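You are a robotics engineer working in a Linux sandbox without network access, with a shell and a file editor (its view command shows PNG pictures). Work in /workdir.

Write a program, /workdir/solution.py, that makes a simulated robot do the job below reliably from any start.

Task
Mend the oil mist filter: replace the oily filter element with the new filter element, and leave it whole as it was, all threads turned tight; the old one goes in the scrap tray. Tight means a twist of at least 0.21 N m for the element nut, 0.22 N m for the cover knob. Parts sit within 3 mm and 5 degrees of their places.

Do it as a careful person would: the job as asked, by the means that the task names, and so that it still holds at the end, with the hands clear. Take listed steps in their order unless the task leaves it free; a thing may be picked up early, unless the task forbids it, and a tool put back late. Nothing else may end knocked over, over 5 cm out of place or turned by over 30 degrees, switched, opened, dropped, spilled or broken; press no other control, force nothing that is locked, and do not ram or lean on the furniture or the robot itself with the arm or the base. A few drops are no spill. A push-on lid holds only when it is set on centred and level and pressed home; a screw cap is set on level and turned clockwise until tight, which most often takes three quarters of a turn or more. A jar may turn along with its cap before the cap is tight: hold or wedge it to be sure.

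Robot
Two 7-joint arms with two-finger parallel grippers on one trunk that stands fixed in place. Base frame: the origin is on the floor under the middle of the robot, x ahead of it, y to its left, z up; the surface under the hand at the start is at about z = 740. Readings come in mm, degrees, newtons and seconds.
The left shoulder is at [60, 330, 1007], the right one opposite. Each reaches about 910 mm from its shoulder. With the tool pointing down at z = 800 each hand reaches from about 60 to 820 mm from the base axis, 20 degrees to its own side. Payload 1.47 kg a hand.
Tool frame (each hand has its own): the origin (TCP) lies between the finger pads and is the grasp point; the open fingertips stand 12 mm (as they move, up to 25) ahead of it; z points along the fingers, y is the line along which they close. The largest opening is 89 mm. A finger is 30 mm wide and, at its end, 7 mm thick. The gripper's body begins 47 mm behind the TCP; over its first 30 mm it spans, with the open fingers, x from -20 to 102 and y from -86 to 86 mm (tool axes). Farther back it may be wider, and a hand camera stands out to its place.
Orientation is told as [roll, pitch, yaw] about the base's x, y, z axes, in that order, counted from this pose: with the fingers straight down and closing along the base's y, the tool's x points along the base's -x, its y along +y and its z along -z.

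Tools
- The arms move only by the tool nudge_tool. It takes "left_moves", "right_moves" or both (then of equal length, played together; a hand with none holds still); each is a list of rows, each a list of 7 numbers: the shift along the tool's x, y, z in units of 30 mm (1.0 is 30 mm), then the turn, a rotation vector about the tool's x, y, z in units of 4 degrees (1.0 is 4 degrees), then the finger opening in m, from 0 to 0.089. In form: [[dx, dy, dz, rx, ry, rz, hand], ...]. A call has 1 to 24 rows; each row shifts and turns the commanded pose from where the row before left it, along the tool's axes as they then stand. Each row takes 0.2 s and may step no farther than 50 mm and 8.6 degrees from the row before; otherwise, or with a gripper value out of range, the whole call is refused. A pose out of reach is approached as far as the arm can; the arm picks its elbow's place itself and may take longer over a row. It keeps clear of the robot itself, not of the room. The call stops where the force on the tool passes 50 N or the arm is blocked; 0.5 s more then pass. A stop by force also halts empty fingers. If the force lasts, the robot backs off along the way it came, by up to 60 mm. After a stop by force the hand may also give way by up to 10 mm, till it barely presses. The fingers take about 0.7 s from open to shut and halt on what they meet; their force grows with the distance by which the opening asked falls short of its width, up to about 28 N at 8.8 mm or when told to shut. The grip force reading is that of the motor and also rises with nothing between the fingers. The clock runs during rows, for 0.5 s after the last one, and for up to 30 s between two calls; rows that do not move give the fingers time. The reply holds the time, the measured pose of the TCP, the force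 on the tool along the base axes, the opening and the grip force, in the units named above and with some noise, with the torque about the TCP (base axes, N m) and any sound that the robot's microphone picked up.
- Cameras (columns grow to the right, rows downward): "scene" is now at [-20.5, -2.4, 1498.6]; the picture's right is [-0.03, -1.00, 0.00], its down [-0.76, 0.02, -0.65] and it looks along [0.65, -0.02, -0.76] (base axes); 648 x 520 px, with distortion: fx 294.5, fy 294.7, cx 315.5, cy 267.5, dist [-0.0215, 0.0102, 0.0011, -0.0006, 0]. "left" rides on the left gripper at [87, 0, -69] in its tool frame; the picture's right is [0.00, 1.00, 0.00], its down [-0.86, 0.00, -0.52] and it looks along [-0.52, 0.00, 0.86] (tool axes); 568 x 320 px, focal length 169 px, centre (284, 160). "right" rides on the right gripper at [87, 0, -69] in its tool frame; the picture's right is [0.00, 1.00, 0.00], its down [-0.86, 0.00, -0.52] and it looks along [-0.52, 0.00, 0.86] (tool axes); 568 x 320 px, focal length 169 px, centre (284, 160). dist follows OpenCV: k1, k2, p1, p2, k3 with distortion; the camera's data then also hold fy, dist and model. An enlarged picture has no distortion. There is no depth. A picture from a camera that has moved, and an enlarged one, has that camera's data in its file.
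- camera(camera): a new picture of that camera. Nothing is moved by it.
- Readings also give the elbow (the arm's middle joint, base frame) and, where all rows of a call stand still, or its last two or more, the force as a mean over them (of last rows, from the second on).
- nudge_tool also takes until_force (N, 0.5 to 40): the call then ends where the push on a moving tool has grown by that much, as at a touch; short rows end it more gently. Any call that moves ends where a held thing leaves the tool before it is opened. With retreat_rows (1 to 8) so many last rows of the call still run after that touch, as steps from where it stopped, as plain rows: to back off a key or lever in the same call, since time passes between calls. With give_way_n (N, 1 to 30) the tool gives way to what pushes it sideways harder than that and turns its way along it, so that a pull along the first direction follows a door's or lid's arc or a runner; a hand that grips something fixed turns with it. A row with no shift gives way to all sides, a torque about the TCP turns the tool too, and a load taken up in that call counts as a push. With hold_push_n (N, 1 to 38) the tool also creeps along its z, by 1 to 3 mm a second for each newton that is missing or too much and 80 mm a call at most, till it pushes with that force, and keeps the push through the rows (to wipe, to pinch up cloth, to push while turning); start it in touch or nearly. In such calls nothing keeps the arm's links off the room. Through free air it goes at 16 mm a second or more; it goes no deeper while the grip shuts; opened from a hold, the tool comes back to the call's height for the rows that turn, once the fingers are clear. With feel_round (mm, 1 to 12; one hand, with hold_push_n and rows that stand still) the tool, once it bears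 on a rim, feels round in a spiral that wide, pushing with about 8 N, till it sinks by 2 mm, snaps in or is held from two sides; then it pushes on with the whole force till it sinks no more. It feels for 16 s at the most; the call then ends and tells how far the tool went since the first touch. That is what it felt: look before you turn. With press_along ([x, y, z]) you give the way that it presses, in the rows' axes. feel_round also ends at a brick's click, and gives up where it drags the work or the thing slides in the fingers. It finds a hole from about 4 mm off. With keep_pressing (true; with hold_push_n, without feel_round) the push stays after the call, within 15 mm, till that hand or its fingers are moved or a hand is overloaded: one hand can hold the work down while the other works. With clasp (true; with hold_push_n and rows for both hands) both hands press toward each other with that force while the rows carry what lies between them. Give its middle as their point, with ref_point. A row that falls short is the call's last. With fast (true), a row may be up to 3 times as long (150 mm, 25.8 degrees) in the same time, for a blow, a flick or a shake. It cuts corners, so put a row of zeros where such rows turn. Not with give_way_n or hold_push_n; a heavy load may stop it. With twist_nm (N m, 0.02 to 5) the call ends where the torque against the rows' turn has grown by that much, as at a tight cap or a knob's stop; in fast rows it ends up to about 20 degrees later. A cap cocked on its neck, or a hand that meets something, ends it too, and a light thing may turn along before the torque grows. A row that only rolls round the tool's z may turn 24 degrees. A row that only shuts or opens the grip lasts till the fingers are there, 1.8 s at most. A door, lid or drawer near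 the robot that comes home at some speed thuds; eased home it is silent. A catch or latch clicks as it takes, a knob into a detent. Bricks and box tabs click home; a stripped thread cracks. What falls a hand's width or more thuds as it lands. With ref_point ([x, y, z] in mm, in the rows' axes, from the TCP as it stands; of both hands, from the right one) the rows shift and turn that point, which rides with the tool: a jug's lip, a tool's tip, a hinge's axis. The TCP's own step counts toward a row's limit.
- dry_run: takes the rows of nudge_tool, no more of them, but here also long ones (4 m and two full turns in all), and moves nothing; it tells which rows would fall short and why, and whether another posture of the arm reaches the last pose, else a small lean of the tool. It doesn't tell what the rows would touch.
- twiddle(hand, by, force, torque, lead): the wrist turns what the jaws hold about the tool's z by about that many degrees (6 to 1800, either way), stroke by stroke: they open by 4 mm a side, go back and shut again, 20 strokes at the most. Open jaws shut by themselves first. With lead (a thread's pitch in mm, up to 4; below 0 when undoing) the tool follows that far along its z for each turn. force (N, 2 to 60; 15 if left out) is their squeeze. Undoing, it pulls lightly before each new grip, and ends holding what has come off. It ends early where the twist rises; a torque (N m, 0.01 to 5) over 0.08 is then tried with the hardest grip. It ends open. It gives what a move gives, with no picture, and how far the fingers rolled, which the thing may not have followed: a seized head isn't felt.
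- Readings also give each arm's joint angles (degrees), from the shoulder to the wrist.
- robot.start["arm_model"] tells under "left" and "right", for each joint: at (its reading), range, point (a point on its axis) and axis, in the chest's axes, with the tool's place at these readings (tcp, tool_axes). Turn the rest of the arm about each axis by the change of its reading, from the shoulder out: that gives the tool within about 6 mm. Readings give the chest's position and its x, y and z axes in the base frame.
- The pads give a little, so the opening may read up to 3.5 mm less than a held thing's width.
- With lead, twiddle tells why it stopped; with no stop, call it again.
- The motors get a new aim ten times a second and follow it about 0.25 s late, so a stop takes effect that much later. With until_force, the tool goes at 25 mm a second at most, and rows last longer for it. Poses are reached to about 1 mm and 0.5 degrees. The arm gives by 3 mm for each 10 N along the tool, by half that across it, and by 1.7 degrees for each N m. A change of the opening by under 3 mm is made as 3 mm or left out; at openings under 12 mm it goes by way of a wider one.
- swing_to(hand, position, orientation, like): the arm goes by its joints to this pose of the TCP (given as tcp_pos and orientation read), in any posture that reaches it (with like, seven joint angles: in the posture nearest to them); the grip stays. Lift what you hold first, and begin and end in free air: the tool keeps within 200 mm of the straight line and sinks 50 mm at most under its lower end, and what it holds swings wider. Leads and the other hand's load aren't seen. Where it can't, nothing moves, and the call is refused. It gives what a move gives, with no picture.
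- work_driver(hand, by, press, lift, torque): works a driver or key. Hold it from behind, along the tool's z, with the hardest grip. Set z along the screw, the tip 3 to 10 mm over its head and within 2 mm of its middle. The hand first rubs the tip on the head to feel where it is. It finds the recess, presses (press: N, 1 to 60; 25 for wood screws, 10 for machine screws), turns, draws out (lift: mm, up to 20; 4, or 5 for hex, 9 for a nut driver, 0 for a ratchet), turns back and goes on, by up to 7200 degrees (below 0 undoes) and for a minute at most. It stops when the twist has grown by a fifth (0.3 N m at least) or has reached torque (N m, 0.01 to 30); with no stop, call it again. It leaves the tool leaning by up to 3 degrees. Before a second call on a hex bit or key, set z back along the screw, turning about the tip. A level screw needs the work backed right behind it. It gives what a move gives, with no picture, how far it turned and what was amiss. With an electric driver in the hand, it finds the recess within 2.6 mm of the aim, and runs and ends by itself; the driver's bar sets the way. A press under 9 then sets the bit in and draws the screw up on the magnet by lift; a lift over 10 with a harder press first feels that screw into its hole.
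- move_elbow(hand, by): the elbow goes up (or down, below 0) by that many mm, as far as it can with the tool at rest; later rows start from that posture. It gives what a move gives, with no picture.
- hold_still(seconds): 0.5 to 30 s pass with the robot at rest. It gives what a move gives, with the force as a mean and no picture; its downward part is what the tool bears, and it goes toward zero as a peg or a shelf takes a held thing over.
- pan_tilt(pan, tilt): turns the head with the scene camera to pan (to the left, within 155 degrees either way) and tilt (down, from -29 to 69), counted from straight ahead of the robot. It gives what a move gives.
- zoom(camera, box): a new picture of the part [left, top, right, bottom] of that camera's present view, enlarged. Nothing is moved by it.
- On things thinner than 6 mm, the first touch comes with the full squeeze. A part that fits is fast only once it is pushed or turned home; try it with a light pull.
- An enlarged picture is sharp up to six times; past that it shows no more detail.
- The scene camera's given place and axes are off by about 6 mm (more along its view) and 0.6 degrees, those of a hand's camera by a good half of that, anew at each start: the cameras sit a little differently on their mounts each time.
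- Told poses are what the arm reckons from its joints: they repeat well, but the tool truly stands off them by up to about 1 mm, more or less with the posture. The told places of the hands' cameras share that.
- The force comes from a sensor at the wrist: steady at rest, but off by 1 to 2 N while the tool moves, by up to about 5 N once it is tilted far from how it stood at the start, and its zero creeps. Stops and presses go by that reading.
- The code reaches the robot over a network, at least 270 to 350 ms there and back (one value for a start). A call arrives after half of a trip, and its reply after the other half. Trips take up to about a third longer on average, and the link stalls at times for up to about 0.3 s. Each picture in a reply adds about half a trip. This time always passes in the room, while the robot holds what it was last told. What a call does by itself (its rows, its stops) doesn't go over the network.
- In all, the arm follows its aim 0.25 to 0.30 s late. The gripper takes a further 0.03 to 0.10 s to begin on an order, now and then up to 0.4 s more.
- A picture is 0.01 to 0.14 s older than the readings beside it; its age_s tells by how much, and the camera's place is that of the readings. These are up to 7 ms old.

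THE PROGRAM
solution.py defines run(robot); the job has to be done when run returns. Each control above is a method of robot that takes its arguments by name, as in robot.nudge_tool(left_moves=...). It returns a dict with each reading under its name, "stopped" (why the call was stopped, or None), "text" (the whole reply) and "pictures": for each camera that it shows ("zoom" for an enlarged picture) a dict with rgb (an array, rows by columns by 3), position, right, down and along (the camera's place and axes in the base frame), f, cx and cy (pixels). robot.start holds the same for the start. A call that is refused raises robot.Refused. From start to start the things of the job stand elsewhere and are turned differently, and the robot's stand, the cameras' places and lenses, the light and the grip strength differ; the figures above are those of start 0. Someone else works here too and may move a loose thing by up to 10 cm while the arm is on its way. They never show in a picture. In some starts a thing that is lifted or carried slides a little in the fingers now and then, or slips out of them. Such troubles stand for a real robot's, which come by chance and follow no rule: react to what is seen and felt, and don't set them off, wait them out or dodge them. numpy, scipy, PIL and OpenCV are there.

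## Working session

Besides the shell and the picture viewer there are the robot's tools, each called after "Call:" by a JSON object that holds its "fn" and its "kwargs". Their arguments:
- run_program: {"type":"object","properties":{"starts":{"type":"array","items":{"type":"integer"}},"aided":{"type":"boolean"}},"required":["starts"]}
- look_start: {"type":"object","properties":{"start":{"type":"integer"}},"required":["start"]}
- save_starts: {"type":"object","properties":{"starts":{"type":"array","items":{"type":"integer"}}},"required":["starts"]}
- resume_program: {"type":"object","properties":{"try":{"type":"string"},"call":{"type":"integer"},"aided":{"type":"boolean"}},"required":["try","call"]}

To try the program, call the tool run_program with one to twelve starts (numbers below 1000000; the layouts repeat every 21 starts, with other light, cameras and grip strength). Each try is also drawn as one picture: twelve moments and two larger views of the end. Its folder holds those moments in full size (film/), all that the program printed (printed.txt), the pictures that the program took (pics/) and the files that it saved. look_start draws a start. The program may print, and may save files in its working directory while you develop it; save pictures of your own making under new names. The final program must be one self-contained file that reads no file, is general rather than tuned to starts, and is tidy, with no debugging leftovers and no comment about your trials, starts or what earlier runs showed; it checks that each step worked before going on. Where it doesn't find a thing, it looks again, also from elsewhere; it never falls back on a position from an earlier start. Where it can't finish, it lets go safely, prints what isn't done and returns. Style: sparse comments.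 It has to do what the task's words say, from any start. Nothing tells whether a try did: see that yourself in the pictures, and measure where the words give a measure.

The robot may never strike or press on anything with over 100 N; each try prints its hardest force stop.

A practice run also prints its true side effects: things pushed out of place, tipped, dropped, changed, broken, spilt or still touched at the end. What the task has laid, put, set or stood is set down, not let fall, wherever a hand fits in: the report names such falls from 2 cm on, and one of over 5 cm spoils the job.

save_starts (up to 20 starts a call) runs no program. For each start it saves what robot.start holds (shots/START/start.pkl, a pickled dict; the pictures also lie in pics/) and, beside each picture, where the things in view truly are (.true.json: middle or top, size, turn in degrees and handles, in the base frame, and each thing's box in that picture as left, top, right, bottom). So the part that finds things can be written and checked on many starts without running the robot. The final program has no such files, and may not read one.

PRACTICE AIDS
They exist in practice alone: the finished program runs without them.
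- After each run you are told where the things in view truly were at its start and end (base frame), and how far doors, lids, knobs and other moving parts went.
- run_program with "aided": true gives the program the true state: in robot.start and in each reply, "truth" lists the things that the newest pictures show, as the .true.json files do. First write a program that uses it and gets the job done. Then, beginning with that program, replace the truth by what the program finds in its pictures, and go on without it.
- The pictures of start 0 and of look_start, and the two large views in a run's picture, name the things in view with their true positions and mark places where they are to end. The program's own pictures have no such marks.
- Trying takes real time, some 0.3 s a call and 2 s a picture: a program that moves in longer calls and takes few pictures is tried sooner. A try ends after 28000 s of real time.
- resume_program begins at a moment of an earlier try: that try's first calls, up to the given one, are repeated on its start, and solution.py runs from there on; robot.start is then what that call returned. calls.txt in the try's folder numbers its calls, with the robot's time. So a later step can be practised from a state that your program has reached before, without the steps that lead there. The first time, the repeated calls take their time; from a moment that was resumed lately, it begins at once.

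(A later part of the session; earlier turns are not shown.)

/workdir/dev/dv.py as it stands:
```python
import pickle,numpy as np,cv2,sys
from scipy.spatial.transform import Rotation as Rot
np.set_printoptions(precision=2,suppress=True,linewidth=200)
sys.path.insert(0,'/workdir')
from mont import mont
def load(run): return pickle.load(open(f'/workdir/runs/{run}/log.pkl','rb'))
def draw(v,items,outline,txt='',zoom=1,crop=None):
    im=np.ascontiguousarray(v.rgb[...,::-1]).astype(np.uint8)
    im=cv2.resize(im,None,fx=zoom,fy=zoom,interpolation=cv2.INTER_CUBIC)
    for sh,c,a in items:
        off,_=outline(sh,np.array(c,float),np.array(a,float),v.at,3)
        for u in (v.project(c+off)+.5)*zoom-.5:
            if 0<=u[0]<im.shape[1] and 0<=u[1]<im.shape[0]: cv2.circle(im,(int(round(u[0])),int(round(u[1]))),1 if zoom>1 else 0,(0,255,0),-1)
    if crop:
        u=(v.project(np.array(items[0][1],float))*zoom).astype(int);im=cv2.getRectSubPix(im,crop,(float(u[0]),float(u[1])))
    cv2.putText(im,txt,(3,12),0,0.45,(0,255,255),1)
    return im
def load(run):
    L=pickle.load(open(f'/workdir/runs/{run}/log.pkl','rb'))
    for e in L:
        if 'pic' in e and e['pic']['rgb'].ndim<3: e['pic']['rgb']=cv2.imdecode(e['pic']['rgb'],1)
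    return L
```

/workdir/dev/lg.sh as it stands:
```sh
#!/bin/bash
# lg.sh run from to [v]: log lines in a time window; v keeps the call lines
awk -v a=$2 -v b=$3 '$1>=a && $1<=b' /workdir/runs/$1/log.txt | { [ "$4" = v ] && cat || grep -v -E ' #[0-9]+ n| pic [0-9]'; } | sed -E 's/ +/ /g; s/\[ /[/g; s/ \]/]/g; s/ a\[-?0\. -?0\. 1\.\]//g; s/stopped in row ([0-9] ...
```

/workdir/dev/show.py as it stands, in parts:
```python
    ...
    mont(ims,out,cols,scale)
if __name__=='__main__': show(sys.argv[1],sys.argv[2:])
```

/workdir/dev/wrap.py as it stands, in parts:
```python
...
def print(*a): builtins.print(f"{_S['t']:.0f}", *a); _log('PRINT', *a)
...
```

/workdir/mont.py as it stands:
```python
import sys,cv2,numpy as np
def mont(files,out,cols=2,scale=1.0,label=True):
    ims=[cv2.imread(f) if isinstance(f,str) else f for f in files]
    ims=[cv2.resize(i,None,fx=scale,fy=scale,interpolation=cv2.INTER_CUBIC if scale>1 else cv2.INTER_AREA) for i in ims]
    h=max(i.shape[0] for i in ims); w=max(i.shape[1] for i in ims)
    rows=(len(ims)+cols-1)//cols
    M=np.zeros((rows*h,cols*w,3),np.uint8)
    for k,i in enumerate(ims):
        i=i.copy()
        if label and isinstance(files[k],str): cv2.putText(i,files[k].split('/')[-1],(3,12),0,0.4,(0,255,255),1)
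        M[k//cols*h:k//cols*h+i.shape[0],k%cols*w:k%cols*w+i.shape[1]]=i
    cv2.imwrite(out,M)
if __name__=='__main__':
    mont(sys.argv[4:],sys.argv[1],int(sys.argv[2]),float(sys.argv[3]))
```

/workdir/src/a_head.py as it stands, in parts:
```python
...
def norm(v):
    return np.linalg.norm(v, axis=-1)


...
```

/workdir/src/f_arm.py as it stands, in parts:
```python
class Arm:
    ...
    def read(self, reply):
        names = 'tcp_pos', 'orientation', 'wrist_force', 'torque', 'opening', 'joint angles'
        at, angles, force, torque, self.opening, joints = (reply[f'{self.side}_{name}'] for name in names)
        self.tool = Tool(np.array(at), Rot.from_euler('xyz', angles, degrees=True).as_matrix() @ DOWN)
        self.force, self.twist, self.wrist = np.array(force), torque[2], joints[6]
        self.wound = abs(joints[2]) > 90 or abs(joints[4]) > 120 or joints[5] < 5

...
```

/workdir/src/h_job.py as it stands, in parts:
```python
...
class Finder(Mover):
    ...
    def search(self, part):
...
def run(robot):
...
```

```bash
cd /workdir; W=175 dev/lg.sh 014_start14 130 270 | grep -v -E "unwind|= feel|= settle"; echo ------; W=175 dev/lg.sh 014_start7 145 215 | grep -v -E "unwind|= feel|= settle"
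```

```text
 132.4 = comes_free -> True
 132.4 > lift 
 135.6 > park 
 135.6 > put_down [..] [..]
 135.6 = choose_place [..] [..] -> ([580. 260. 750.] -7.67)
 135.6 FAULT drop cover knob
 141.0 PRINT cover knob: it slipped out of the fingers
 141.0 > let_go 
 143.8 > find cover knob
 143.8 > search cover knob
 148.2 = resting_poses . cover knob [..] 3 -> (P[638. -134. 768.] a[1. 0. 0.] P[638. -110. 768.] a[1. 0. 0.] P[686. 174. 768.] a[0.77 0.64 0.]) TRUE [629.0, 150.0, 908.0] yaw1
 153.3 > examine cover knob [638. -134. 768.]
 153.3 = any_pose (.) cover knob [638. -134. 768.] 25 -> P[638. -147.9 753.3] a[0.99 0. 0.12] TRUE [629.0, 150.0, 908.0] yaw123.0 tilt0 @153.3
 153.3 score 0.39 P[638. -147.9 753.3] a[0.99 0. 0.12]
 162.5 = any_pose (. . .) cover knob [638. -134. 768.] 25 -> P[639. -149.9 757.8] a[1. 0.03 0.03] TRUE [629.0, 150.0, 908.0] yaw123.0 tilt0 @162.5
 162.5 score 0.29 P[639. -149.9 757.8] a[1. 0.03 0.03]
 162.5 < examine -> P[639. -149.9 757.8] a[1. 0.03 0.03] TRUE [629.0, 150.0, 908.0] yaw123.0 tilt0 @162.5
 162.5 < search -> P[639. -149.9 757.8] a[1. 0.03 0.03] TRUE [629.0, 150.0, 908.0] yaw123.0 tilt0 @162.5
 162.5 < find -> P[639. -149.9 757.8] a[1. 0.03 0.03] TRUE [629.0, 150.0, 908.0] yaw123.0 tilt0 @162.5
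 162.5 > stand_up cover knob P[639. -149.9 757.8] a[1. 0.03 0.03]
 162.5 = choose_grasp cover knob P[639. -149.9 757.8] a[1. 0.03 0.03] False  TRUE [629.0, 150.0, 908.0] yaw123.0 tilt0 @162.5
 181.9 > examine cover knob [639.01 -149.9 757.81]
 181.9 = any_pose (.) cover knob [639.01 -149.9 757.81] 25 -> P[640.3 -157. 748.7] a[1. -0. -0.02] TRUE [629.0, 150.0, 908.0] yaw123.0 tilt0 @181.9
 181.9 score 0.43 P[640.3 -157. 748.7] a[1. -0. -0.02]
 188.5 = any_pose (. . .) cover knob [639.01 -149.9 757.81] 25 -> P[641. -156.8 757.6] a[1. 0. 0.04] TRUE [629.0, 150.0, 908.0] yaw123.0 tilt0 @188.5
 188.5 score 0.35 P[641. -156.8 757.6] a[1. 0. 0.04]
 188.5 < examine -> P[641. -156.8 757.6] a[1. 0. 0.04] TRUE [629.0, 150.0, 908.0] yaw123.0 tilt0 @188.5
 188.5 = choose_grasp cover knob P[641. -156.8 757.6] a[1. 0. 0.04] False -> G(T[652. -156.8 778.] b0 t2 [-11.9 0. 20.] p90 gap52) TRUE [629.0, 150.0, 908.0] yaw123.0 tilt0 @1
 188.5 > pick cover knob G(T[652. -156.8 778.] b0 t2 [-11.9 0. 20.] p90 gap52)
 188.5 > reach_round G(T[652. -156.8 778.] b0 t2 [-11.9 0. 20.] p90 gap52)
 202.8 PRINT cover knob: the fingers did not close on it
 202.8 > let_go 
 207.0 > find cover knob
 216.9 > confirm cover knob P[639. -149.9 757.8] a[1. 0.03 0.03]
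 220.3 > examine cover knob [639.01 -149.9 757.81]
 220.3 = any_pose (.) cover knob [639.01 -149.9 757.81] 25 -> P[637.8 -160.7 753.3] a[1. -0. -0.04] TRUE [629.0, 150.0, 908.0] yaw123.0 tilt0 @220.3
 220.3 score 0.41 P[637.8 -160.7 753.3] a[1. -0. -0.04]
 226.7 = any_pose (. . .) cover knob [639.01 -149.9 757.81] 25 -> P[638. -152.7 754.9] a[1. 0. -0.02] TRUE [629.0, 150.0, 908.0] yaw123.0 tilt0 @226.7
 226.7 score 0.27 P[638. -152.7 754.9] a[1. 0. -0.02]
 226.7 < examine -> P[638. -152.7 754.9] a[1. 0. -0.02] TRUE [629.0, 150.0, 908.0] yaw123.0 tilt0 @226.7
 226.7 < confirm -> P[638. -152.7 754.9] a[1. 0. -0.02] TRUE [629.0, 150.0, 908.0] yaw123.0 tilt0 @226.7
 226.7 < find -> P[638. -152.7 754.9] a[1. 0. -0.02] TRUE [629.0, 150.0, 908.0] yaw123.0 tilt0 @226.7
 226.7 > stand_up cover knob P[638. -152.7 754.9] a[1. 0. -0.02]
 226.7 = choose_grasp cover knob P[638. -152.7 754.9] a[1. 0. -0.02] False  TRUE [629.0, 150.0, 908.0] yaw123.0 tilt0 @226.7
 242.7 > examine cover knob [638.03 -152.65 754.95]
 242.7 = any_pose (.) cover knob [638.03 -152.65 754.95] 25 -> P[640.1 -160.3 745.6] a[1. 0. -0.01] TRUE [629.0, 150.0, 908.0] yaw123.0 tilt0 @242.7
 242.7 score 0.43 P[640.1 -160.3 745.6] a[1. 0. -0.01]
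 249.3 = any_pose (. . .) cover knob [638.03 -152.65 754.95] 25 -> P[639.9 -156.1 757.9] a[1. 0.01 -0.01] TRUE [629.0, 150.0, 908.0] yaw123.0 tilt0 @249.3
 249.3 score 0.40 P[639.9 -156.1 757.9] a[1. 0.01 -0.01]
 249.3 < examine -> P[639.9 -156.1 757.9] a[1. 0.01 -0.01] TRUE [629.0, 150.0, 908.0] yaw123.0 tilt0 @249.3
 249.3 = choose_grasp cover knob P[639.9 -156.1 757.9] a[1. 0.01 -0.01] False -> G(T[653.6 -156. 776.2] b0 t-1 [-13.4 0. 18.5] p90 gap52) TRUE [629.0, 150.0, 908.0] yaw123.0 t
 249.3 > pick cover knob G(T[653.6 -156. 776.2] b0 t-1 [-13.4 0. 18.5] p90 gap52)
 249.3 > reach_round G(T[653.6 -156. 776.2] b0 t-1 [-13.4 0. 18.5] p90 gap52)
 265.9 PRINT cover knob: the fingers did not close on it
 265.9 > let_go 
------
 145.2 > park 
 145.2 > put_down [..] [..]
 145.2 = choose_place [..] [..] -> ([560. 220. 750.] -12.41)
 145.2 FAULT drop cover knob
 151.5 PRINT cover knob: it slipped out of the fingers
 151.5 > let_go 
 154.4 > find cover knob
 154.4 > search cover knob
 157.8 = resting_poses . cover knob [..] 3 -> (P[598. -110. 768.] a[0.94 0.34 0.] P[590. -78. 768.] a[0.94 0.34 0.] P[582. -50. 768.] a[0.94 0.34 0.]) TRUE [331.0, 769.0, 758.
 162.9 > examine cover knob [598. -110. 768.]
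 162.9 = any_pose (.) cover knob [598. -110. 768.] 25 -> P[596. -95.6 773.9] a[0.95 0.29 -0.07] TRUE [331.0, 769.0, 758.0] yaw-160.0 tilt90 @162.9
 162.9 score 0.46 P[596. -95.6 773.9] a[0.95 0.29 -0.07]
 170.3 = any_pose (. . .) cover knob [598. -110. 768.] 25 -> P[600.1 -104. 748.5] a[-0.96 -0.28 0.03] TRUE [331.0, 769.0, 758.0] yaw-160.0 tilt90 @170.3
 170.3 score 0.29 P[600.1 -104. 748.5] a[-0.96 -0.28 0.03]
 170.3 < examine -> P[600.1 -104. 748.5] a[-0.96 -0.28 0.03] TRUE [331.0, 769.0, 758.0] yaw-160.0 tilt90 @170.3
 170.3 < search -> P[600.1 -104. 748.5] a[-0.96 -0.28 0.03] TRUE [331.0, 769.0, 758.0] yaw-160.0 tilt90 @170.3
 170.3 < find -> P[600.1 -104. 748.5] a[-0.96 -0.28 0.03] TRUE [331.0, 769.0, 758.0] yaw-160.0 tilt90 @170.3
 170.3 > stand_up cover knob P[600.1 -104. 748.5] a[-0.96 -0.28 0.03]
 170.3 = choose_grasp cover knob P[600.1 -104. 748.5] a[-0.96 -0.28 0.03] False  TRUE [331.0, 769.0, 758.0] yaw-160.0 tilt90 @170.3
 189.1 > examine cover knob [600.06 -103.96 748.55]
 189.1 = any_pose (.) cover knob [600.06 -103.96 748.55] 25 -> P[597.9 -90.6 773.2] a[0.95 0.3 -0.01] TRUE [331.0, 769.0, 758.0] yaw-160.0 tilt90 @189.1
 189.1 score 0.43 P[597.9 -90.6 773.2] a[0.95 0.3 -0.01]
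 196.1 = any_pose (. . .) cover knob [600.06 -103.96 748.55] 25 -> P[599.9 -96.9 755.1] a[0.95 0.32 -0.] TRUE [331.0, 769.0, 758.0] yaw-160.0 tilt90 @196.1
 196.1 score 0.39 P[599.9 -96.9 755.1] a[0.95 0.32 -0.]
 196.1 < examine -> P[599.9 -96.9 755.1] a[0.95 0.32 -0.] TRUE [331.0, 769.0, 758.0] yaw-160.0 tilt90 @196.1
 196.1 = choose_grasp cover knob P[599.9 -96.9 755.1] a[0.95 0.32 -0.] False -> G(T[612.7 -92.6 775.] b18 t-0 [-13.4 0. 20.] p90 gap52) TRUE [331.0, 769.0, 758.0] yaw-160.0 ti
 196.1 > pick cover knob G(T[612.7 -92.6 775.] b18 t-0 [-13.4 0. 20.] p90 gap52)
 196.1 > reach_round G(T[612.7 -92.6 775.] b18 t-0 [-13.4 0. 20.] p90 gap52)
 213.5 PRINT cover knob: the fingers did not close on it
 213.5 > let_go 
```

```bash
cd /workdir && cat dev/rv.py; W=175 dev/lg.sh 014_start6 930 1000 | grep -v -E "unwind|= feel"; echo ...; W=175 dev/lg.sh 014_start6 1030 1295 | grep -v -E "unwind|= feel|= settle|any_pose|score"
```

```text
import glob
exec(open('dev/dv.py').read())
for f in sorted(glob.glob('src/*.py')): exec(open(f).read())
PARTS={p.name:p for p in(KNOB,COVER,NUT,DISC,OLD,NEW)}
TN={'oily element':'oily filter element','new element':'new filter element'}
def truth(e,name):
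    for o in e['truth'] or []:
        if o['name']==TN.get(name,name):return o
def mk(e):
    v=View(e['pic'],e['mount'],e['white'])
    for b in hand_blocks(e['open']): v.hide(e['p']+b@e['R'].T)
    return v
def show(v,items=(),txt='',crop=None,zoom=1,at=None,blind=False):
    im=np.ascontiguousarray(v.rgb[...,::-1]).astype(np.uint8)
    if blind: im[v.blind>0]//=2;im[v.blind>0,2]+=60
    im=cv2.resize(im,None,fx=zoom,fy=zoom,interpolation=cv2.INTER_CUBIC)
    for (shape,pose),col in zip(items,[(0,255,0),(0,0,255),(255,255,0)]):
        m=shape.marks(3.);p,t,s=outline(m,np.array(pose[0],float)[None],np.array(pose[1],float)[None],v.at)
        for u in (v.project(p[0][s[0]&(m[6]<0)])+.5)*zoom-.5:
            if 0<=u[0]<im.shape[1] and 0<=u[1]<im.shape[0]: cv2.circle(im,(int(round(u[0])),int(round(u[1]))),1,col,-1)
    if crop:
        u=v.project(np.array(items[0][1][0] if at is None else at,float))*zoom;u=np.clip(u,np.array(crop)/2,np.array(im.shape[1::-1])-np.array(crop)/2);im=cv2.getRectSubPix(im,crop,(float(int(u[0])),float(int(u[1]))))
    cv2.putText(im,txt,(3,14),0,0.5,(0,255,255),1);return im
 933.5 < insert -> True
 936.5 < put_on_rod -> True TRUE [590.0, 180.0, 1002.0] yaw-32.0 tilt0 @910.3
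 936.5 > find filter cover
 936.5 > confirm filter cover P[590.1 180.2 849.6]
 936.5 > locate_filter 
 939.4 score 0.31 P[589.7 180.4 749.6]
 941.4 score 0.24 P[589.7 180.4 749.6]
 943.6 score 0.32 P[589.7 180.4 749.6]
 943.6 < locate_filter -> . [589.67 180.37 749.62] TRUE [590.0, 180.0, 828.0]
 943.6 score 0.34 P[589.7 180.4 849.6]
 943.6 < confirm -> P[589.7 180.4 849.6] TRUE [590.0, 181.0, 850.0] yaw-32.0 tilt0 @943.6
 943.6 < find -> P[589.7 180.4 849.6] TRUE [590.0, 181.0, 850.0] yaw-32.0 tilt0 @943.6
 943.6 > achieve . cover knob
 943.6 > find cover knob
 943.6 > confirm cover knob P[580.1 320.3 760.5]
 943.6 = choose_grasp cover knob P[580.1 320.3 760.5] True -> G(T[580.1 320.3 777.2] b-1 t0 [-0. -0. 16.7] p0 gap52) TRUE [565.0, 305.0, 768.0] yaw-29.0 tilt90 @943.6
 949.8 score 0.23 P[577.2 314.1 760.5]
 949.8 < confirm -> P[577.2 314.1 760.5] TRUE [565.0, 305.0, 768.0] yaw-29.0 tilt90 @949.8
 949.8 < find -> P[577.2 314.1 760.5] TRUE [565.0, 305.0, 768.0] yaw-29.0 tilt90 @949.8
 949.8 = choose_grasp cover knob P[577.2 314.1 760.5] True -> G(T[577.2 314.1 777.2] b28 t0 [-0. -0. 16.7] p0 gap52) TRUE [565.0, 305.0, 768.0] yaw-29.0 tilt90 @949.8
 949.8 > pick cover knob G(T[577.2 314.1 777.2] b28 t0 [-0. -0. 16.7] p0 gap52)
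 949.8 > reach_round G(T[577.2 314.1 777.2] b28 t0 [-0. -0. 16.7] p0 gap52)
 957.5 = settle T[577.2 314.1 777.2] b28 t0 0.70  at [577.6 314.3 776.4] f[0. -0.3 -0.1]
 958.7 PRINT cover knob: the fingers did not close on it
 958.7 > let_go 
 962.8 > find cover knob
 962.8 > confirm cover knob P[577.2 314.1 760.5]
 962.8 = choose_grasp cover knob P[577.2 314.1 760.5] True -> G(T[577.2 314.1 777.2] b28 t0 [-0. -0. 16.7] p0 gap52) TRUE [565.0, 305.0, 768.0] yaw-29.0 tilt90 @949.8
 967.2 score 0.33 P[571.7 323.3 760.5]
 967.2 < confirm -> P[571.7 323.3 760.5] TRUE [561.0, 309.0, 768.0] yaw-23.0 tilt90 @967.2
 967.2 < find -> P[571.7 323.3 760.5] TRUE [561.0, 309.0, 768.0] yaw-23.0 tilt90 @967.2
 967.2 = choose_grasp cover knob P[571.7 323.3 760.5] True -> G(T[571.7 323.3 777.2] b-1 t0 [-0. -0. 16.7] p0 gap52) TRUE [561.0, 309.0, 768.0] yaw-23.0 tilt90 @967.2
 967.2 > pick cover knob G(T[571.7 323.3 777.2] b-1 t0 [-0. -0. 16.7] p0 gap52)
 967.2 > reach_round G(T[571.7 323.3 777.2] b-1 t0 [-0. -0. 16.7] p0 gap52)
 977.5 = settle T[571.7 323.3 777.2] b-1 t0 0.70  at [571.1 323.2 777.4] f[0.2 -0.2 -0.3]
 978.9 PRINT cover knob: the fingers did not close on it
 978.9 > let_go 
 983.0 > find cover knob
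 983.0 > confirm cover knob P[571.7 323.3 760.5]
 983.0 = choose_grasp cover knob P[571.7 323.3 760.5] True -> G(T[571.7 323.3 777.2] b-1 t0 [-0. -0. 16.7] p0 gap52) TRUE [561.0, 309.0, 768.0] yaw-23.0 tilt90 @967.2
 987.4 score 0.24 P[562.7 327.3 760.5]
 987.4 < confirm -> P[562.7 327.3 760.5] TRUE [555.0, 324.0, 768.0] yaw2.0 tilt90 @987.4
 987.4 < find -> P[562.7 327.3 760.5] TRUE [555.0, 324.0, 768.0] yaw2.0 tilt90 @987.4
 987.4 = choose_grasp cover knob P[562.7 327.3 760.5] True -> G(T[562.7 327.3 777.2] b-0 t0 [-0. -0. 16.7] p0 gap52) TRUE [555.0, 324.0, 768.0] yaw2.0 tilt90 @987.4
 987.4 > pick cover knob G(T[562.7 327.3 777.2] b-0 t0 [-0. -0. 16.7] p0 gap52)
 987.4 > reach_round G(T[562.7 327.3 777.2] b-0 t0 [-0. -0. 16.7] p0 gap52)
 995.5 = settle T[562.7 327.3 777.2] b-0 t0 0.70  at [562.8 327.7 777.5] f[0.2 -0.1 -0.3]
 996.9 PRINT cover knob: the fingers did not close on it
 996.9 > let_go 
...
1033.8 > find cover knob
1033.8 > confirm cover knob P[561.3 327.8 760.5]
1033.8 = choose_grasp cover knob P[561.3 327.8 760.5] True -> G(T[561.3 327.8 777.2] b-0 t0 [-0. -0. 16.7] p0 gap52) TRUE [556.0, 328.0, 768.0] yaw0.0 tilt90 @1022.9
1038.6 > search cover knob
1041.9 = resting_poses . cover knob [..] 3 -> (P[558. 326. 760.5] P[626. 234. 768.] a[0.17 0.98 0.] P[590. -66. 768.] a[1. 0. 0.]) TRUE [556.0, 328.0, 768.0] yaw0.0 tilt90 @10
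1047.0 > examine cover knob [558. 326. 760.5]
1054.1 < examine -> P[556.9 326.4 761.2] a[-0.11 -0.13 0.99] TRUE [556.0, 328.0, 768.0] yaw0.0 tilt90 @1054.1
1054.1 < search -> P[556.9 326.4 761.2] a[-0.11 -0.13 0.99] TRUE [556.0, 328.0, 768.0] yaw0.0 tilt90 @1054.1
1054.1 < find -> P[556.9 326.4 761.2] a[-0.11 -0.13 0.99] TRUE [556.0, 328.0, 768.0] yaw0.0 tilt90 @1054.1
1054.1 > stand_up cover knob P[556.9 326.4 761.2] a[-0.11 -0.13 0.99]
1054.1 = choose_grasp cover knob P[556.9 326.4 761.2] a[-0.11 -0.13 0.99] False -> G(T[558.4 328.2 781.] b49 t25 [-10.4 0. 17.] p15 gap52) TRUE [556.0, 328.0, 768.0] yaw0.0 ti
1054.1 > pick cover knob G(T[558.4 328.2 781.] b49 t25 [-10.4 0. 17.] p15 gap52)
1054.1 > reach_round G(T[558.4 328.2 781.] b49 t25 [-10.4 0. 17.] p15 gap52)
1072.1 > lift 
1075.6 > park 
1075.6 > put_down [..] [..]
1075.6 = choose_place [..] [..] -> ([580. 40. 750.] -29.15)
1085.0 = measure_grip  grip[-27.06 0. 24.76] p28.0 world P[566.7 47.1 784.6] a[0.2 -0.11 0.97] TRUE [580.0, 41.0, 803.0] yaw-69.0 tilt83 @1085.0
1097.0 < put_down -> True
1097.0 > find cover knob
1097.0 > confirm cover knob P[580. 40. 760.5]
1097.0 = choose_grasp cover knob P[580. 40. 760.5] True -> G(T[580. 40. 777.2] b-29 t0 [-0. -0. 16.7] p0 gap52) TRUE [580.0, 41.0, 803.0] yaw-69.0 tilt83 @1085.0
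1099.5 < confirm -> P[592.5 35.4 760.5] TRUE [588.0, 38.0, 768.0] yaw-60.0 tilt90 @1099.5
1099.5 < find -> P[592.5 35.4 760.5] TRUE [588.0, 38.0, 768.0] yaw-60.0 tilt90 @1099.5
1099.5 = choose_grasp cover knob P[592.5 35.4 760.5] True -> G(T[592.5 35.4 777.2] b-29 t0 [-0. -0. 16.7] p0 gap52) TRUE [588.0, 38.0, 768.0] yaw-60.0 tilt90 @1099.5
1099.5 > pick cover knob G(T[592.5 35.4 777.2] b-29 t0 [-0. -0. 16.7] p0 gap52)
1099.5 > reach_round G(T[592.5 35.4 777.2] b-29 t0 [-0. -0. 16.7] p0 gap52)
1109.6 PRINT cover knob: the fingers did not close on it
1109.6 > let_go 
1113.7 > find cover knob
1113.7 > confirm cover knob P[592.5 35.4 760.5]
1113.7 = choose_grasp cover knob P[592.5 35.4 760.5] True -> G(T[592.5 35.4 777.2] b-29 t0 [-0. -0. 16.7] p0 gap52) TRUE [588.0, 38.0, 768.0] yaw-60.0 tilt90 @1099.5
1118.0 > search cover knob
1121.8 = resting_poses . cover knob [..] 3 -> (P[586. 54. 760.5] P[622. 234. 768.] a[0.17 0.98 0.] P[590. -90. 768.] a[1. 0. 0.]) TRUE [584.0, 47.0, 768.0] yaw-56.0 tilt90 @11
1126.9 > examine cover knob [586. 54. 760.5]
1135.9 < examine -> P[584.1 46.5 767.3] a[-0.83 -0.55 -0.] TRUE [584.0, 47.0, 768.0] yaw-56.0 tilt90 @1135.9
1135.9 < search -> P[584.1 46.5 767.3] a[-0.83 -0.55 -0.] TRUE [584.0, 47.0, 768.0] yaw-56.0 tilt90 @1135.9
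1135.9 < find -> P[584.1 46.5 767.3] a[-0.83 -0.55 -0.] TRUE [584.0, 47.0, 768.0] yaw-56.0 tilt90 @1135.9
1135.9 > stand_up cover knob P[584.1 46.5 767.3] a[-0.83 -0.55 -0.]
1135.9 = choose_grasp cover knob P[584.1 46.5 767.3] a[-0.83 -0.55 -0.] False -> G(T[574.8 40.4 780.4] b213 t-15 [-7.4 0. 15.5] p75 gap52) TRUE [584.0, 47.0, 768.0] yaw-56.0 t
1135.9 > pick cover knob G(T[574.8 40.4 780.4] b213 t-15 [-7.4 0. 15.5] p75 gap52)
1135.9 > reach_round G(T[574.8 40.4 780.4] b213 t-15 [-7.4 0. 15.5] p75 gap52)
1154.9 > lift 
1158.5 > park 
1158.5 > put_down [..] [..]
1158.5 = choose_place [..] [..] -> ([600. 320. 750.] -1.06)
1169.4 = measure_grip  grip[-8.04 0. 16.58] p75.0 world P[600.5 319.3 818.1] a[0.15 -0.01 0.99] TRUE [599.0, 319.0, 819.0] yaw167.0 tilt9 @1169.4
1176.1 > lift 
1180.0 < put_down -> False
1180.0 > put_down [..] [..]
1180.0 dry left hand would fall short: row 8 (row 8: joint 5 at its end (1 is at the shoulder); short by 5.0 mm and 0.0 degrees; another posture of the arm reach
1180.0 dry left hand would fall short: row 7 (row 7: joint 5 at its end (1 is at the shoulder); short by 21.0 mm and 0.0 degrees; another posture of the arm reac
1180.0 dry left hand would fall short: row 7 (row 7: the arm would meet the robot's body; short by 17.0 mm and 0.0 degrees; another posture of the arm reaches th
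1180.0 dry left hand would fall short: row 6 (row 6: the arm would meet the robot's body; short by 29.0 mm and 0.0 degrees; another posture of the arm reaches th
1180.0 dry left hand would fall short: row 7 (row 7: the arm would meet the robot's body; short by 24.0 mm and 0.0 degrees; another posture of the arm reaches th
1180.0 dry left hand would fall short: row 8 (row 8: the arm would meet the robot's body; short by 88.0 mm and 0.0 degrees; another posture of the arm reaches th
1180.0 = choose_place [..] [..] -> ([520. 60. 750.] -60.41)
1187.5 = measure_grip  grip[-7.17 0. 15.94] p75.0 world P[520.3 60.2 890.6] a[0.08 -0.14 0.99] TRUE [520.0, 61.0, 890.0] yaw107.0 tilt9 @1187.5
1203.3 < put_down -> True
1203.3 > find cover knob
1210.3 > confirm cover knob P[520. 60. 763.2] a[0.08 -0.14 0.99]
1212.6 > examine cover knob [520. 60. 763.19]
1219.2 < examine -> P[518.9 61.2 760.5] TRUE [519.0, 62.0, 760.0] yaw108.0 tilt0 @1219.2
1219.2 < confirm -> P[518.9 61.2 760.5] TRUE [519.0, 62.0, 760.0] yaw108.0 tilt0 @1219.2
1219.2 < find -> P[518.9 61.2 760.5] TRUE [519.0, 62.0, 760.0] yaw108.0 tilt0 @1219.2
1219.2 = choose_grasp cover knob P[518.9 61.2 760.5] True -> G(T[518.9 61.2 777.2] b-30 t0 [-0. -0. 16.7] p0 gap52) TRUE [519.0, 62.0, 760.0] yaw108.0 tilt0 @1219.2
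1219.2 > pick cover knob G(T[518.9 61.2 777.2] b-30 t0 [-0. -0. 16.7] p0 gap52)
1219.2 > reach_round G(T[518.9 61.2 777.2] b-30 t0 [-0. -0. 16.7] p0 gap52)
1238.4 > lift 
1242.1 > put_on_rod cover knob
1242.1 > locate_filter 
1242.1 FAULT drop cover knob
1246.5 PRINT cover knob: it slipped out of the fingers
1246.5 > let_go 
1249.8 > find cover knob
1249.8 > search cover knob
1251.9 = resting_poses . cover knob [..] 3 -> (P[622. 234. 768.] a[0.17 0.98 0.] P[370. 186. 750.5] P[586. -38. 768.] a[1. 0. 0.]) TRUE [360.0, 188.0, 750.0] yaw90.0 tilt180 @
1257.0 > examine cover knob [622. 234. 768.]
1264.1 < examine -> P[639.5 227.7 755.3] a[-0.97 0.02 -0.24] TRUE [360.0, 188.0, 750.0] yaw90.0 tilt180 @1264.1
1264.1 < search -> P[639.5 227.7 755.3] a[-0.97 0.02 -0.24] TRUE [360.0, 188.0, 750.0] yaw90.0 tilt180 @1264.1
1264.1 < find -> P[639.5 227.7 755.3] a[-0.97 0.02 -0.24] TRUE [360.0, 188.0, 750.0] yaw90.0 tilt180 @1264.1
1264.1 > stand_up cover knob P[639.5 227.7 755.3] a[-0.97 0.02 -0.24]
1264.1 = choose_grasp cover knob P[639.5 227.7 755.3] a[-0.97 0.02 -0.24] False  TRUE [360.0, 188.0, 750.0] yaw90.0 tilt180 @1264.1
1283.5 > examine cover knob [639.47 227.75 755.25]
1290.3 < examine -> P[640.7 225.5 752.] a[-0.99 0.01 -0.14] TRUE [360.0, 188.0, 750.0] yaw90.0 tilt180 @1290.3
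1290.3 = choose_grasp cover knob P[640.7 225.5 752.] a[-0.99 0.01 -0.14] False  TRUE [360.0, 188.0, 750.0] yaw90.0 tilt180 @1290.3
1290.3 PRINT cover knob: there is no way to grasp it
1290.3 > let_go 
```

```bash
cd /workdir && cat dev/dv.py; cat > dev/pv.py <<'E'
# pv.py out run:t0:t1[:tag] ... : montage of logged pictures
import sys,pickle
exec(open('dev/rv.py').read())
def load(run):
    L=pickle.load(open(f'runs/{run}/log.pkl','rb'))
    for e in L: e['pic']['rgb']=cv2.imdecode(e['pic']['rgb'],1)
    return L
def montage(ims,out,w=426,cols=3):
    ims=[cv2.resize(i,(w,w*320//568),interpolation=cv2.INTER_AREA) for i in ims]
    while len(ims)%cols: ims.append(ims[0]*0)
    cv2.imwrite(out,np.vstack([np.hstack(ims[k:k+cols]) for k in range(0,len(ims),cols)]))
if __name__=='__main__':
    ims=[]
    for a in sys.argv[2:]:
        run,t0,t1,*tag=a.split(':')
        for k,e in enumerate(load(run)):
            if float(t0)<=e['t']<=float(t1) and (not tag or tag[0] in e['tag']):
                im=np.ascontiguousarray(e['pic']['rgb'][...,::-1]); im=cv2.resize(im,(568,320),interpolation=cv2.INTER_AREA)
                cv2.putText(im,f"{run[4:]} #{k} t{e['t']:.0f}",(3,18),0,0.7,(0,255,255),2); ims.append(im)
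    montage(ims,sys.argv[1])
E
python3 dev/pv.py /tmp/a.png 014_start14:150:163 014_start6:1255:1265 014_start6:1045:1055 014_start0:490:500:examine 014_start4:665:675:examine; W=175 dev/lg.sh 014_start10 455 560 | grep -v -E "unwind|= feel|= settle|any_pose|score"
```

```text
import pickle,numpy as np,cv2,sys
from scipy.spatial.transform import Rotation as Rot
np.set_printoptions(precision=2,suppress=True,linewidth=200)
sys.path.insert(0,'/workdir')
from mont import mont
def load(run): return pickle.load(open(f'/workdir/runs/{run}/log.pkl','rb'))
def draw(v,items,outline,txt='',zoom=1,crop=None):
    im=np.ascontiguousarray(v.rgb[...,::-1]).astype(np.uint8)
    im=cv2.resize(im,None,fx=zoom,fy=zoom,interpolation=cv2.INTER_CUBIC)
    for sh,c,a in items:
        off,_=outline(sh,np.array(c,float),np.array(a,float),v.at,3)
        for u in (v.project(c+off)+.5)*zoom-.5:
            if 0<=u[0]<im.shape[1] and 0<=u[1]<im.shape[0]: cv2.circle(im,(int(round(u[0])),int(round(u[1]))),1 if zoom>1 else 0,(0,255,0),-1)
    if crop:
        u=(v.project(np.array(items[0][1],float))*zoom).astype(int);im=cv2.getRectSubPix(im,crop,(float(u[0]),float(u[1])))
    cv2.putText(im,txt,(3,12),0,0.45,(0,255,255),1)
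    return im
def load(run):
    L=pickle.load(open(f'/workdir/runs/{run}/log.pkl','rb'))
    for e in L:
        if 'pic' in e and e['pic']['rgb'].ndim<3: e['pic']['rgb']=cv2.imdecode(e['pic']['rgb'],1)
    return L
 459.1 > locate_tray 
 462.0 > put_down [..] [..]
 462.0 = choose_place [..] [..] -> ([636.25 -187.5 754.] -41.93)
 462.0 FAULT drop oily element
 467.2 PRINT oily element: it slipped out of the fingers
 467.2 > let_go 
 470.2 > find oily element
 470.2 > search oily element
 473.3 = resting_poses . oily element [..] 3 -> (P[614. -186. 784.] a[-0. -0. -1.] P[282. 58. 763.] a[-0.1 0.99 0.] P[650. 134. 780.]) TRUE [611.0, -187.0, 784.0] yaw-129.0 ti
 479.0 > examine oily element [614. -186. 784.]
 486.9 < examine -> P[608.8 -190.3 785.3] a[0.1 0.17 0.98] TRUE [611.0, -187.0, 784.0] yaw-129.0 tilt0 @486.9
 486.9 < search -> P[608.8 -190.3 785.3] a[0.1 0.17 0.98] TRUE [611.0, -187.0, 784.0] yaw-129.0 tilt0 @486.9
 486.9 < find -> P[608.8 -190.3 785.3] a[0.1 0.17 0.98] TRUE [611.0, -187.0, 784.0] yaw-129.0 tilt0 @486.9
 486.9 > locate_tray 
 494.2 = choose_grasp oily element P[608.8 -190.3 785.3] a[0.1 0.17 0.98] False -> G(T[609.9 -188.5 795.7] b1 t24 [-5.4 0. 9.2] p30 gap62) TRUE [611.0, -187.0, 784.0] yaw-129.
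 494.2 > stand_up oily element P[608.8 -190.3 785.3] a[0.1 0.17 0.98]
 494.2 = choose_grasp oily element P[608.8 -190.3 785.3] a[0.1 0.17 0.98] False -> G(T[609.9 -188.5 795.7] b1 t24 [-5.4 0. 9.2] p30 gap62) TRUE [611.0, -187.0, 784.0] yaw-129.
 494.2 > pick oily element G(T[609.9 -188.5 795.7] b1 t24 [-5.4 0. 9.2] p30 gap62)
 494.2 > reach_round G(T[609.9 -188.5 795.7] b1 t24 [-5.4 0. 9.2] p30 gap62)
 507.0 > lift 
 512.0 > park 
 512.0 > put_down [..] [..]
 512.0 = choose_place [..] [..] -> ([500. 80. 740.] 30.40)
 521.1 = measure_grip  grip[-8.91 0. 18.13] p30.0 world P[500.8 80.9 791.3] TRUE [504.0, 82.0, 795.0] yaw-99.0 tilt5 @521.1
 532.2 < put_down -> True
 532.2 > find oily element
 532.2 > confirm oily element P[500. 80. 770.]
 532.2 = choose_grasp oily element P[500. 80. 770.] True -> G(T[500. 80. 799.] b15 t30 [-14.5 -0. 25.1] p30 gap62) TRUE [504.0, 82.0, 795.0] yaw-99.0 tilt5 @521.1
 534.4 < confirm -> P[504.4 82.6 770.] TRUE [504.0, 82.0, 770.0] yaw-99.0 tilt0 @534.4
 534.4 < find -> P[504.4 82.6 770.] TRUE [504.0, 82.0, 770.0] yaw-99.0 tilt0 @534.4
 534.4 > locate_tray 
 537.8 = choose_grasp oily element P[504.4 82.6 770.] True -> G(T[504.4 82.6 799.] b16 t30 [-14.5 -0. 25.1] p30 gap62) TRUE [504.0, 82.0, 770.0] yaw-99.0 tilt0 @537.8
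 537.8 > pick oily element G(T[504.4 82.6 799.] b16 t30 [-14.5 -0. 25.1] p30 gap62)
 537.8 > reach_round G(T[504.4 82.6 799.] b16 t30 [-14.5 -0. 25.1] p30 gap62)
 550.4 > lift 
 554.4 > locate_tray 
 557.8 > put_down [..] [..]
 557.8 = choose_place [..] [..] -> ([636.25 -187.5 754.] -41.93)
```

View /tmp/a.png

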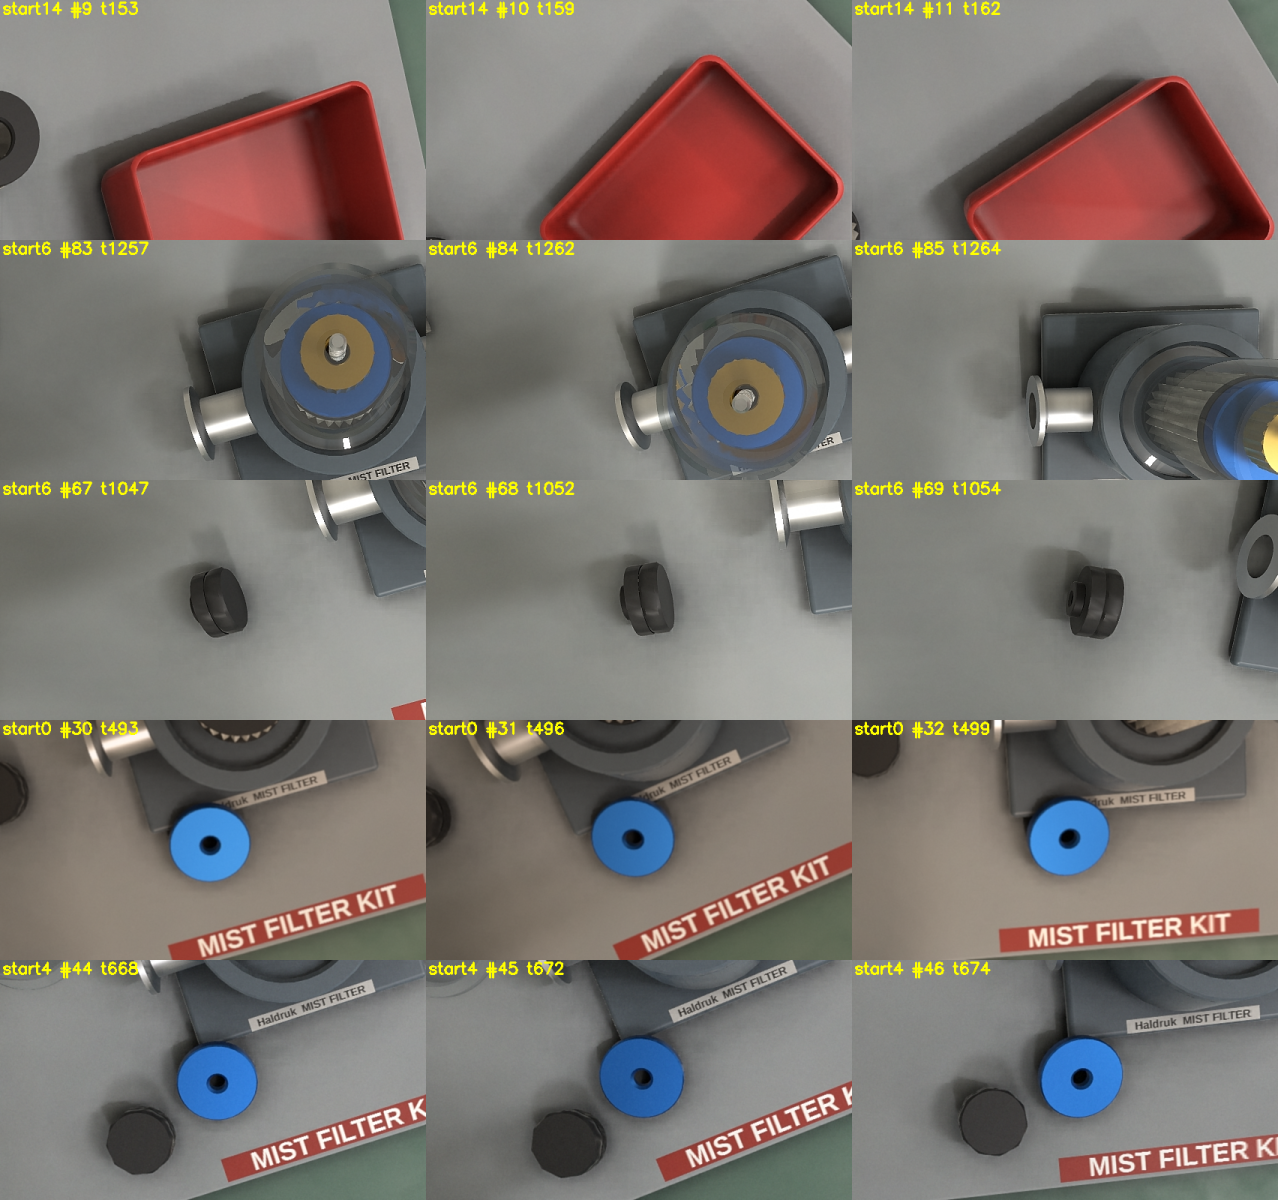

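```bash
cd /workdir && W=175 dev/lg.sh 014_start10 557 580 | grep -E "feel|measure|put_down"; W=200 dev/lg.sh 014_start7 860 880 v | cut -c1-230; cat > dev/mkex.py <<'E'
# collects the examine triples of the given runs into dev/ex.pkl
import re,glob,pickle,sys,ast
import numpy as np
out=[]
for d in sorted(sum([glob.glob(f'runs/{p}_*') for p in sys.argv[1:]],[])):
    L=pickle.load(open(d+'/log.pkl','rb')); cur=None; seen=[]; H=None
    for l in open(d+'/log.txt'):
        m=re.search(r'< locate_filter -> \. \[(.*?)\]',l)
        if m: H=np.array(m.group(1).split(),float)
        m=re.search(r'> examine (.*?) \[(.*?)\]',l)
        if m: cur=dict(run=d[5:],part=m.group(1),near=np.array(m.group(2).split(),float),pics=[],H=H,t=float(l.split()[0]))
        m=re.search(r' pic (\d+)',l)
        if m and cur: cur['pics'].append(L[int(m.group(1))])
        if cur and '< examine' in l or cur and re.search(r'> (examine|search|stand_up)|resting_poses|PRINT',l) and cur['pics']:
            name={'oily element':'oily filter element','new element':'new filter element'}.get(cur['part'],cur['part'])
            o=[o for o in cur['pics'][-1]['truth'] if o['name']==name]; cur['true']=o[0] if o else None
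            cur['real']=bool(o) and o[0]['t']>=cur['t']-0.5 and np.linalg.norm((np.array(o[0]['centre'])-cur['near'])[:2])<70
            if sum(1 for p,n in seen if p==cur['part'] and np.linalg.norm(n-cur['near'])<25)<2: out.append(cur)
            seen.append((cur['part'],cur['near'])); cur=None
pickle.dump(out,open('dev/ex.pkl','wb'))
for k,c in enumerate(out): print(k,c['run'],c['t'],c['part'],len(c['pics']),c['near'].round(),c['real'],c['true'] and (c['true']['centre'],c['true']['tilt']))
E
python3 dev/mkex.py 011 012 013 014 | awk '{print $4,$5,$6,($0~/True/)}' | sort | uniq -c
```

```text
 557.8 > put_down [..] [..]
 564.0 = feel 874.00 -> False at [635.6 -187.9 872.6] f[0.2 0.6 -1.1]
 564.0 = measure_grip  grip[-14.42 0. 24.98] p29.8 world P[635.5 -187.7 844.] TRUE [635.0, -189.0, 843.0] yaw-156.0 tilt1 @564.0
 569.9 = feel 820.84 -> False at [635.9 -188.6 819.3] f[0. 0.5 -1.2]
 573.4 = feel 792.84 -> True at [635.9 -188.3 813.7] f[0. 0.5 -0.4]
 576.0 < put_down -> True
 860.1 #409 n1 [622.5, -106.3, 784.1] [15.4, -15.0, -166.2] f [-0. 0.5 -0.1] tq 0.05 op 0.0 q [8, 65, -18, 80, 18]
 860.1 PRINT cover knob: the fingers did not close on it
 860.1 > let_go 
 861.6 #410 n1 [622.4, -106.4, 783.8] [15.4, -15.0, -166.3] f [-0.2 0.8 0.1] tq 0.07 op 60.5 q [8, 64, -18, 80, 18]
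 864.2 #411 n8 [621.9, -105.9, 978.6] [15.3, -15.0, -166.2] f [-0.4 0.8 -0.5] tq 0.07 op 60.2 q [7, 35, -17, 110, 10]
 864.2 > find cover knob
 864.2 > unwind 
 866.3 #412 n1 [620.3, -107.4, 998.2] [15.5, -14.6, -166.6] f [-0.1 0.1 -0.3] tq 0.04 op 60.5 q [-36, 20, 17, 118, 1]
 867.6 #413 n12 [606.1, -121.5, 1003.9] [14.9, -14.5, -166.5] f [0. 0. -0.2] tq 0.03 op 60.5 q [-40, -3, 26, 129, 3]
 870.0 #414 n0 [519.5, 132.0, 1070.3] [0.0, 35.0, 156.9] f [-0.1 -0.1 0.4] tq 0.02 op 89.0 q [11, 134, 7, 31, -5]
 871.6 #415 n3 [519.4, 132.4, 1070.1] [0.0, 35.1, 156.9] f [-0.2 -0.1 0.2] tq 0.04 op 89.0 q [11, 134, 7, 30, -5]
 871.6 pic 106
 871.6 > confirm cover knob P[602.4 -120.9 741.5] a[0.95 0.3 -0.04]
 874.8 #417 n9 [574.4, -60.3, 977.8] [2.5, 34.0, 145.8] f [1. 0.5 -0.2] tq -0.03 op 89.0 q [21, 112, -10, 20, 9] stops so far: 1, the hardest at 53 N stopped in row 9 (right hand): the force on the to
 874.8 PRINT cover knob: the arm was stopped on its way
 874.8 > let_go 
 875.9 #418 n1 [571.3, -60.1, 975.7] [1.9, 31.3, 145.0] f [-0.2 0.4 0.] tq 0.01 op 89.0 q [21, 110, -10, 24, 8] stops so far: 1, the hardest at 53 N
 877.1 #419 n1 [571.3, -60.1, 978.0] [1.9, 31.3, 145.0] f [0.2 -0.1 0.1] tq 0.02 op 89.0 q [21, 110, -10, 25, 8] stops so far: 1, the hardest at 53 N
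 877.1 PRINT Stopped: it keeps going wrong. Not done: take off the cover knob; take off the filter cover; take off the element nut; take off the pressure disc; put the oily element in the scrap tray; 
 877.1 > let_go 
 878.2 #420 n1 [571.3, -60.1, 977.8] [1.8, 31.2, 145.0] f [0.3 -0.1 0.2] tq 0.01 op 89.0 q [21, 110, -10, 25, 8] stops so far: 1, the hardest at 53 N
 879.3 #421 n1 [571.3, -60.1, 977.8] [1.8, 31.2, 145.0] f [0.3 -0.1 0.2] tq 0.01 op 89.0 q [21, 110, -10, 25, 8] stops so far: 1, the hardest at 53 N
      8 cover knob 3 0
     11 cover knob 3 1
     18 element nut 3 1
      1 element nut 4 0
      1 filter cover 3 0
      7 filter cover 3 1
      7 new element 3 1
      5 oily element 3 1
     13 pressure disc 3 1
```

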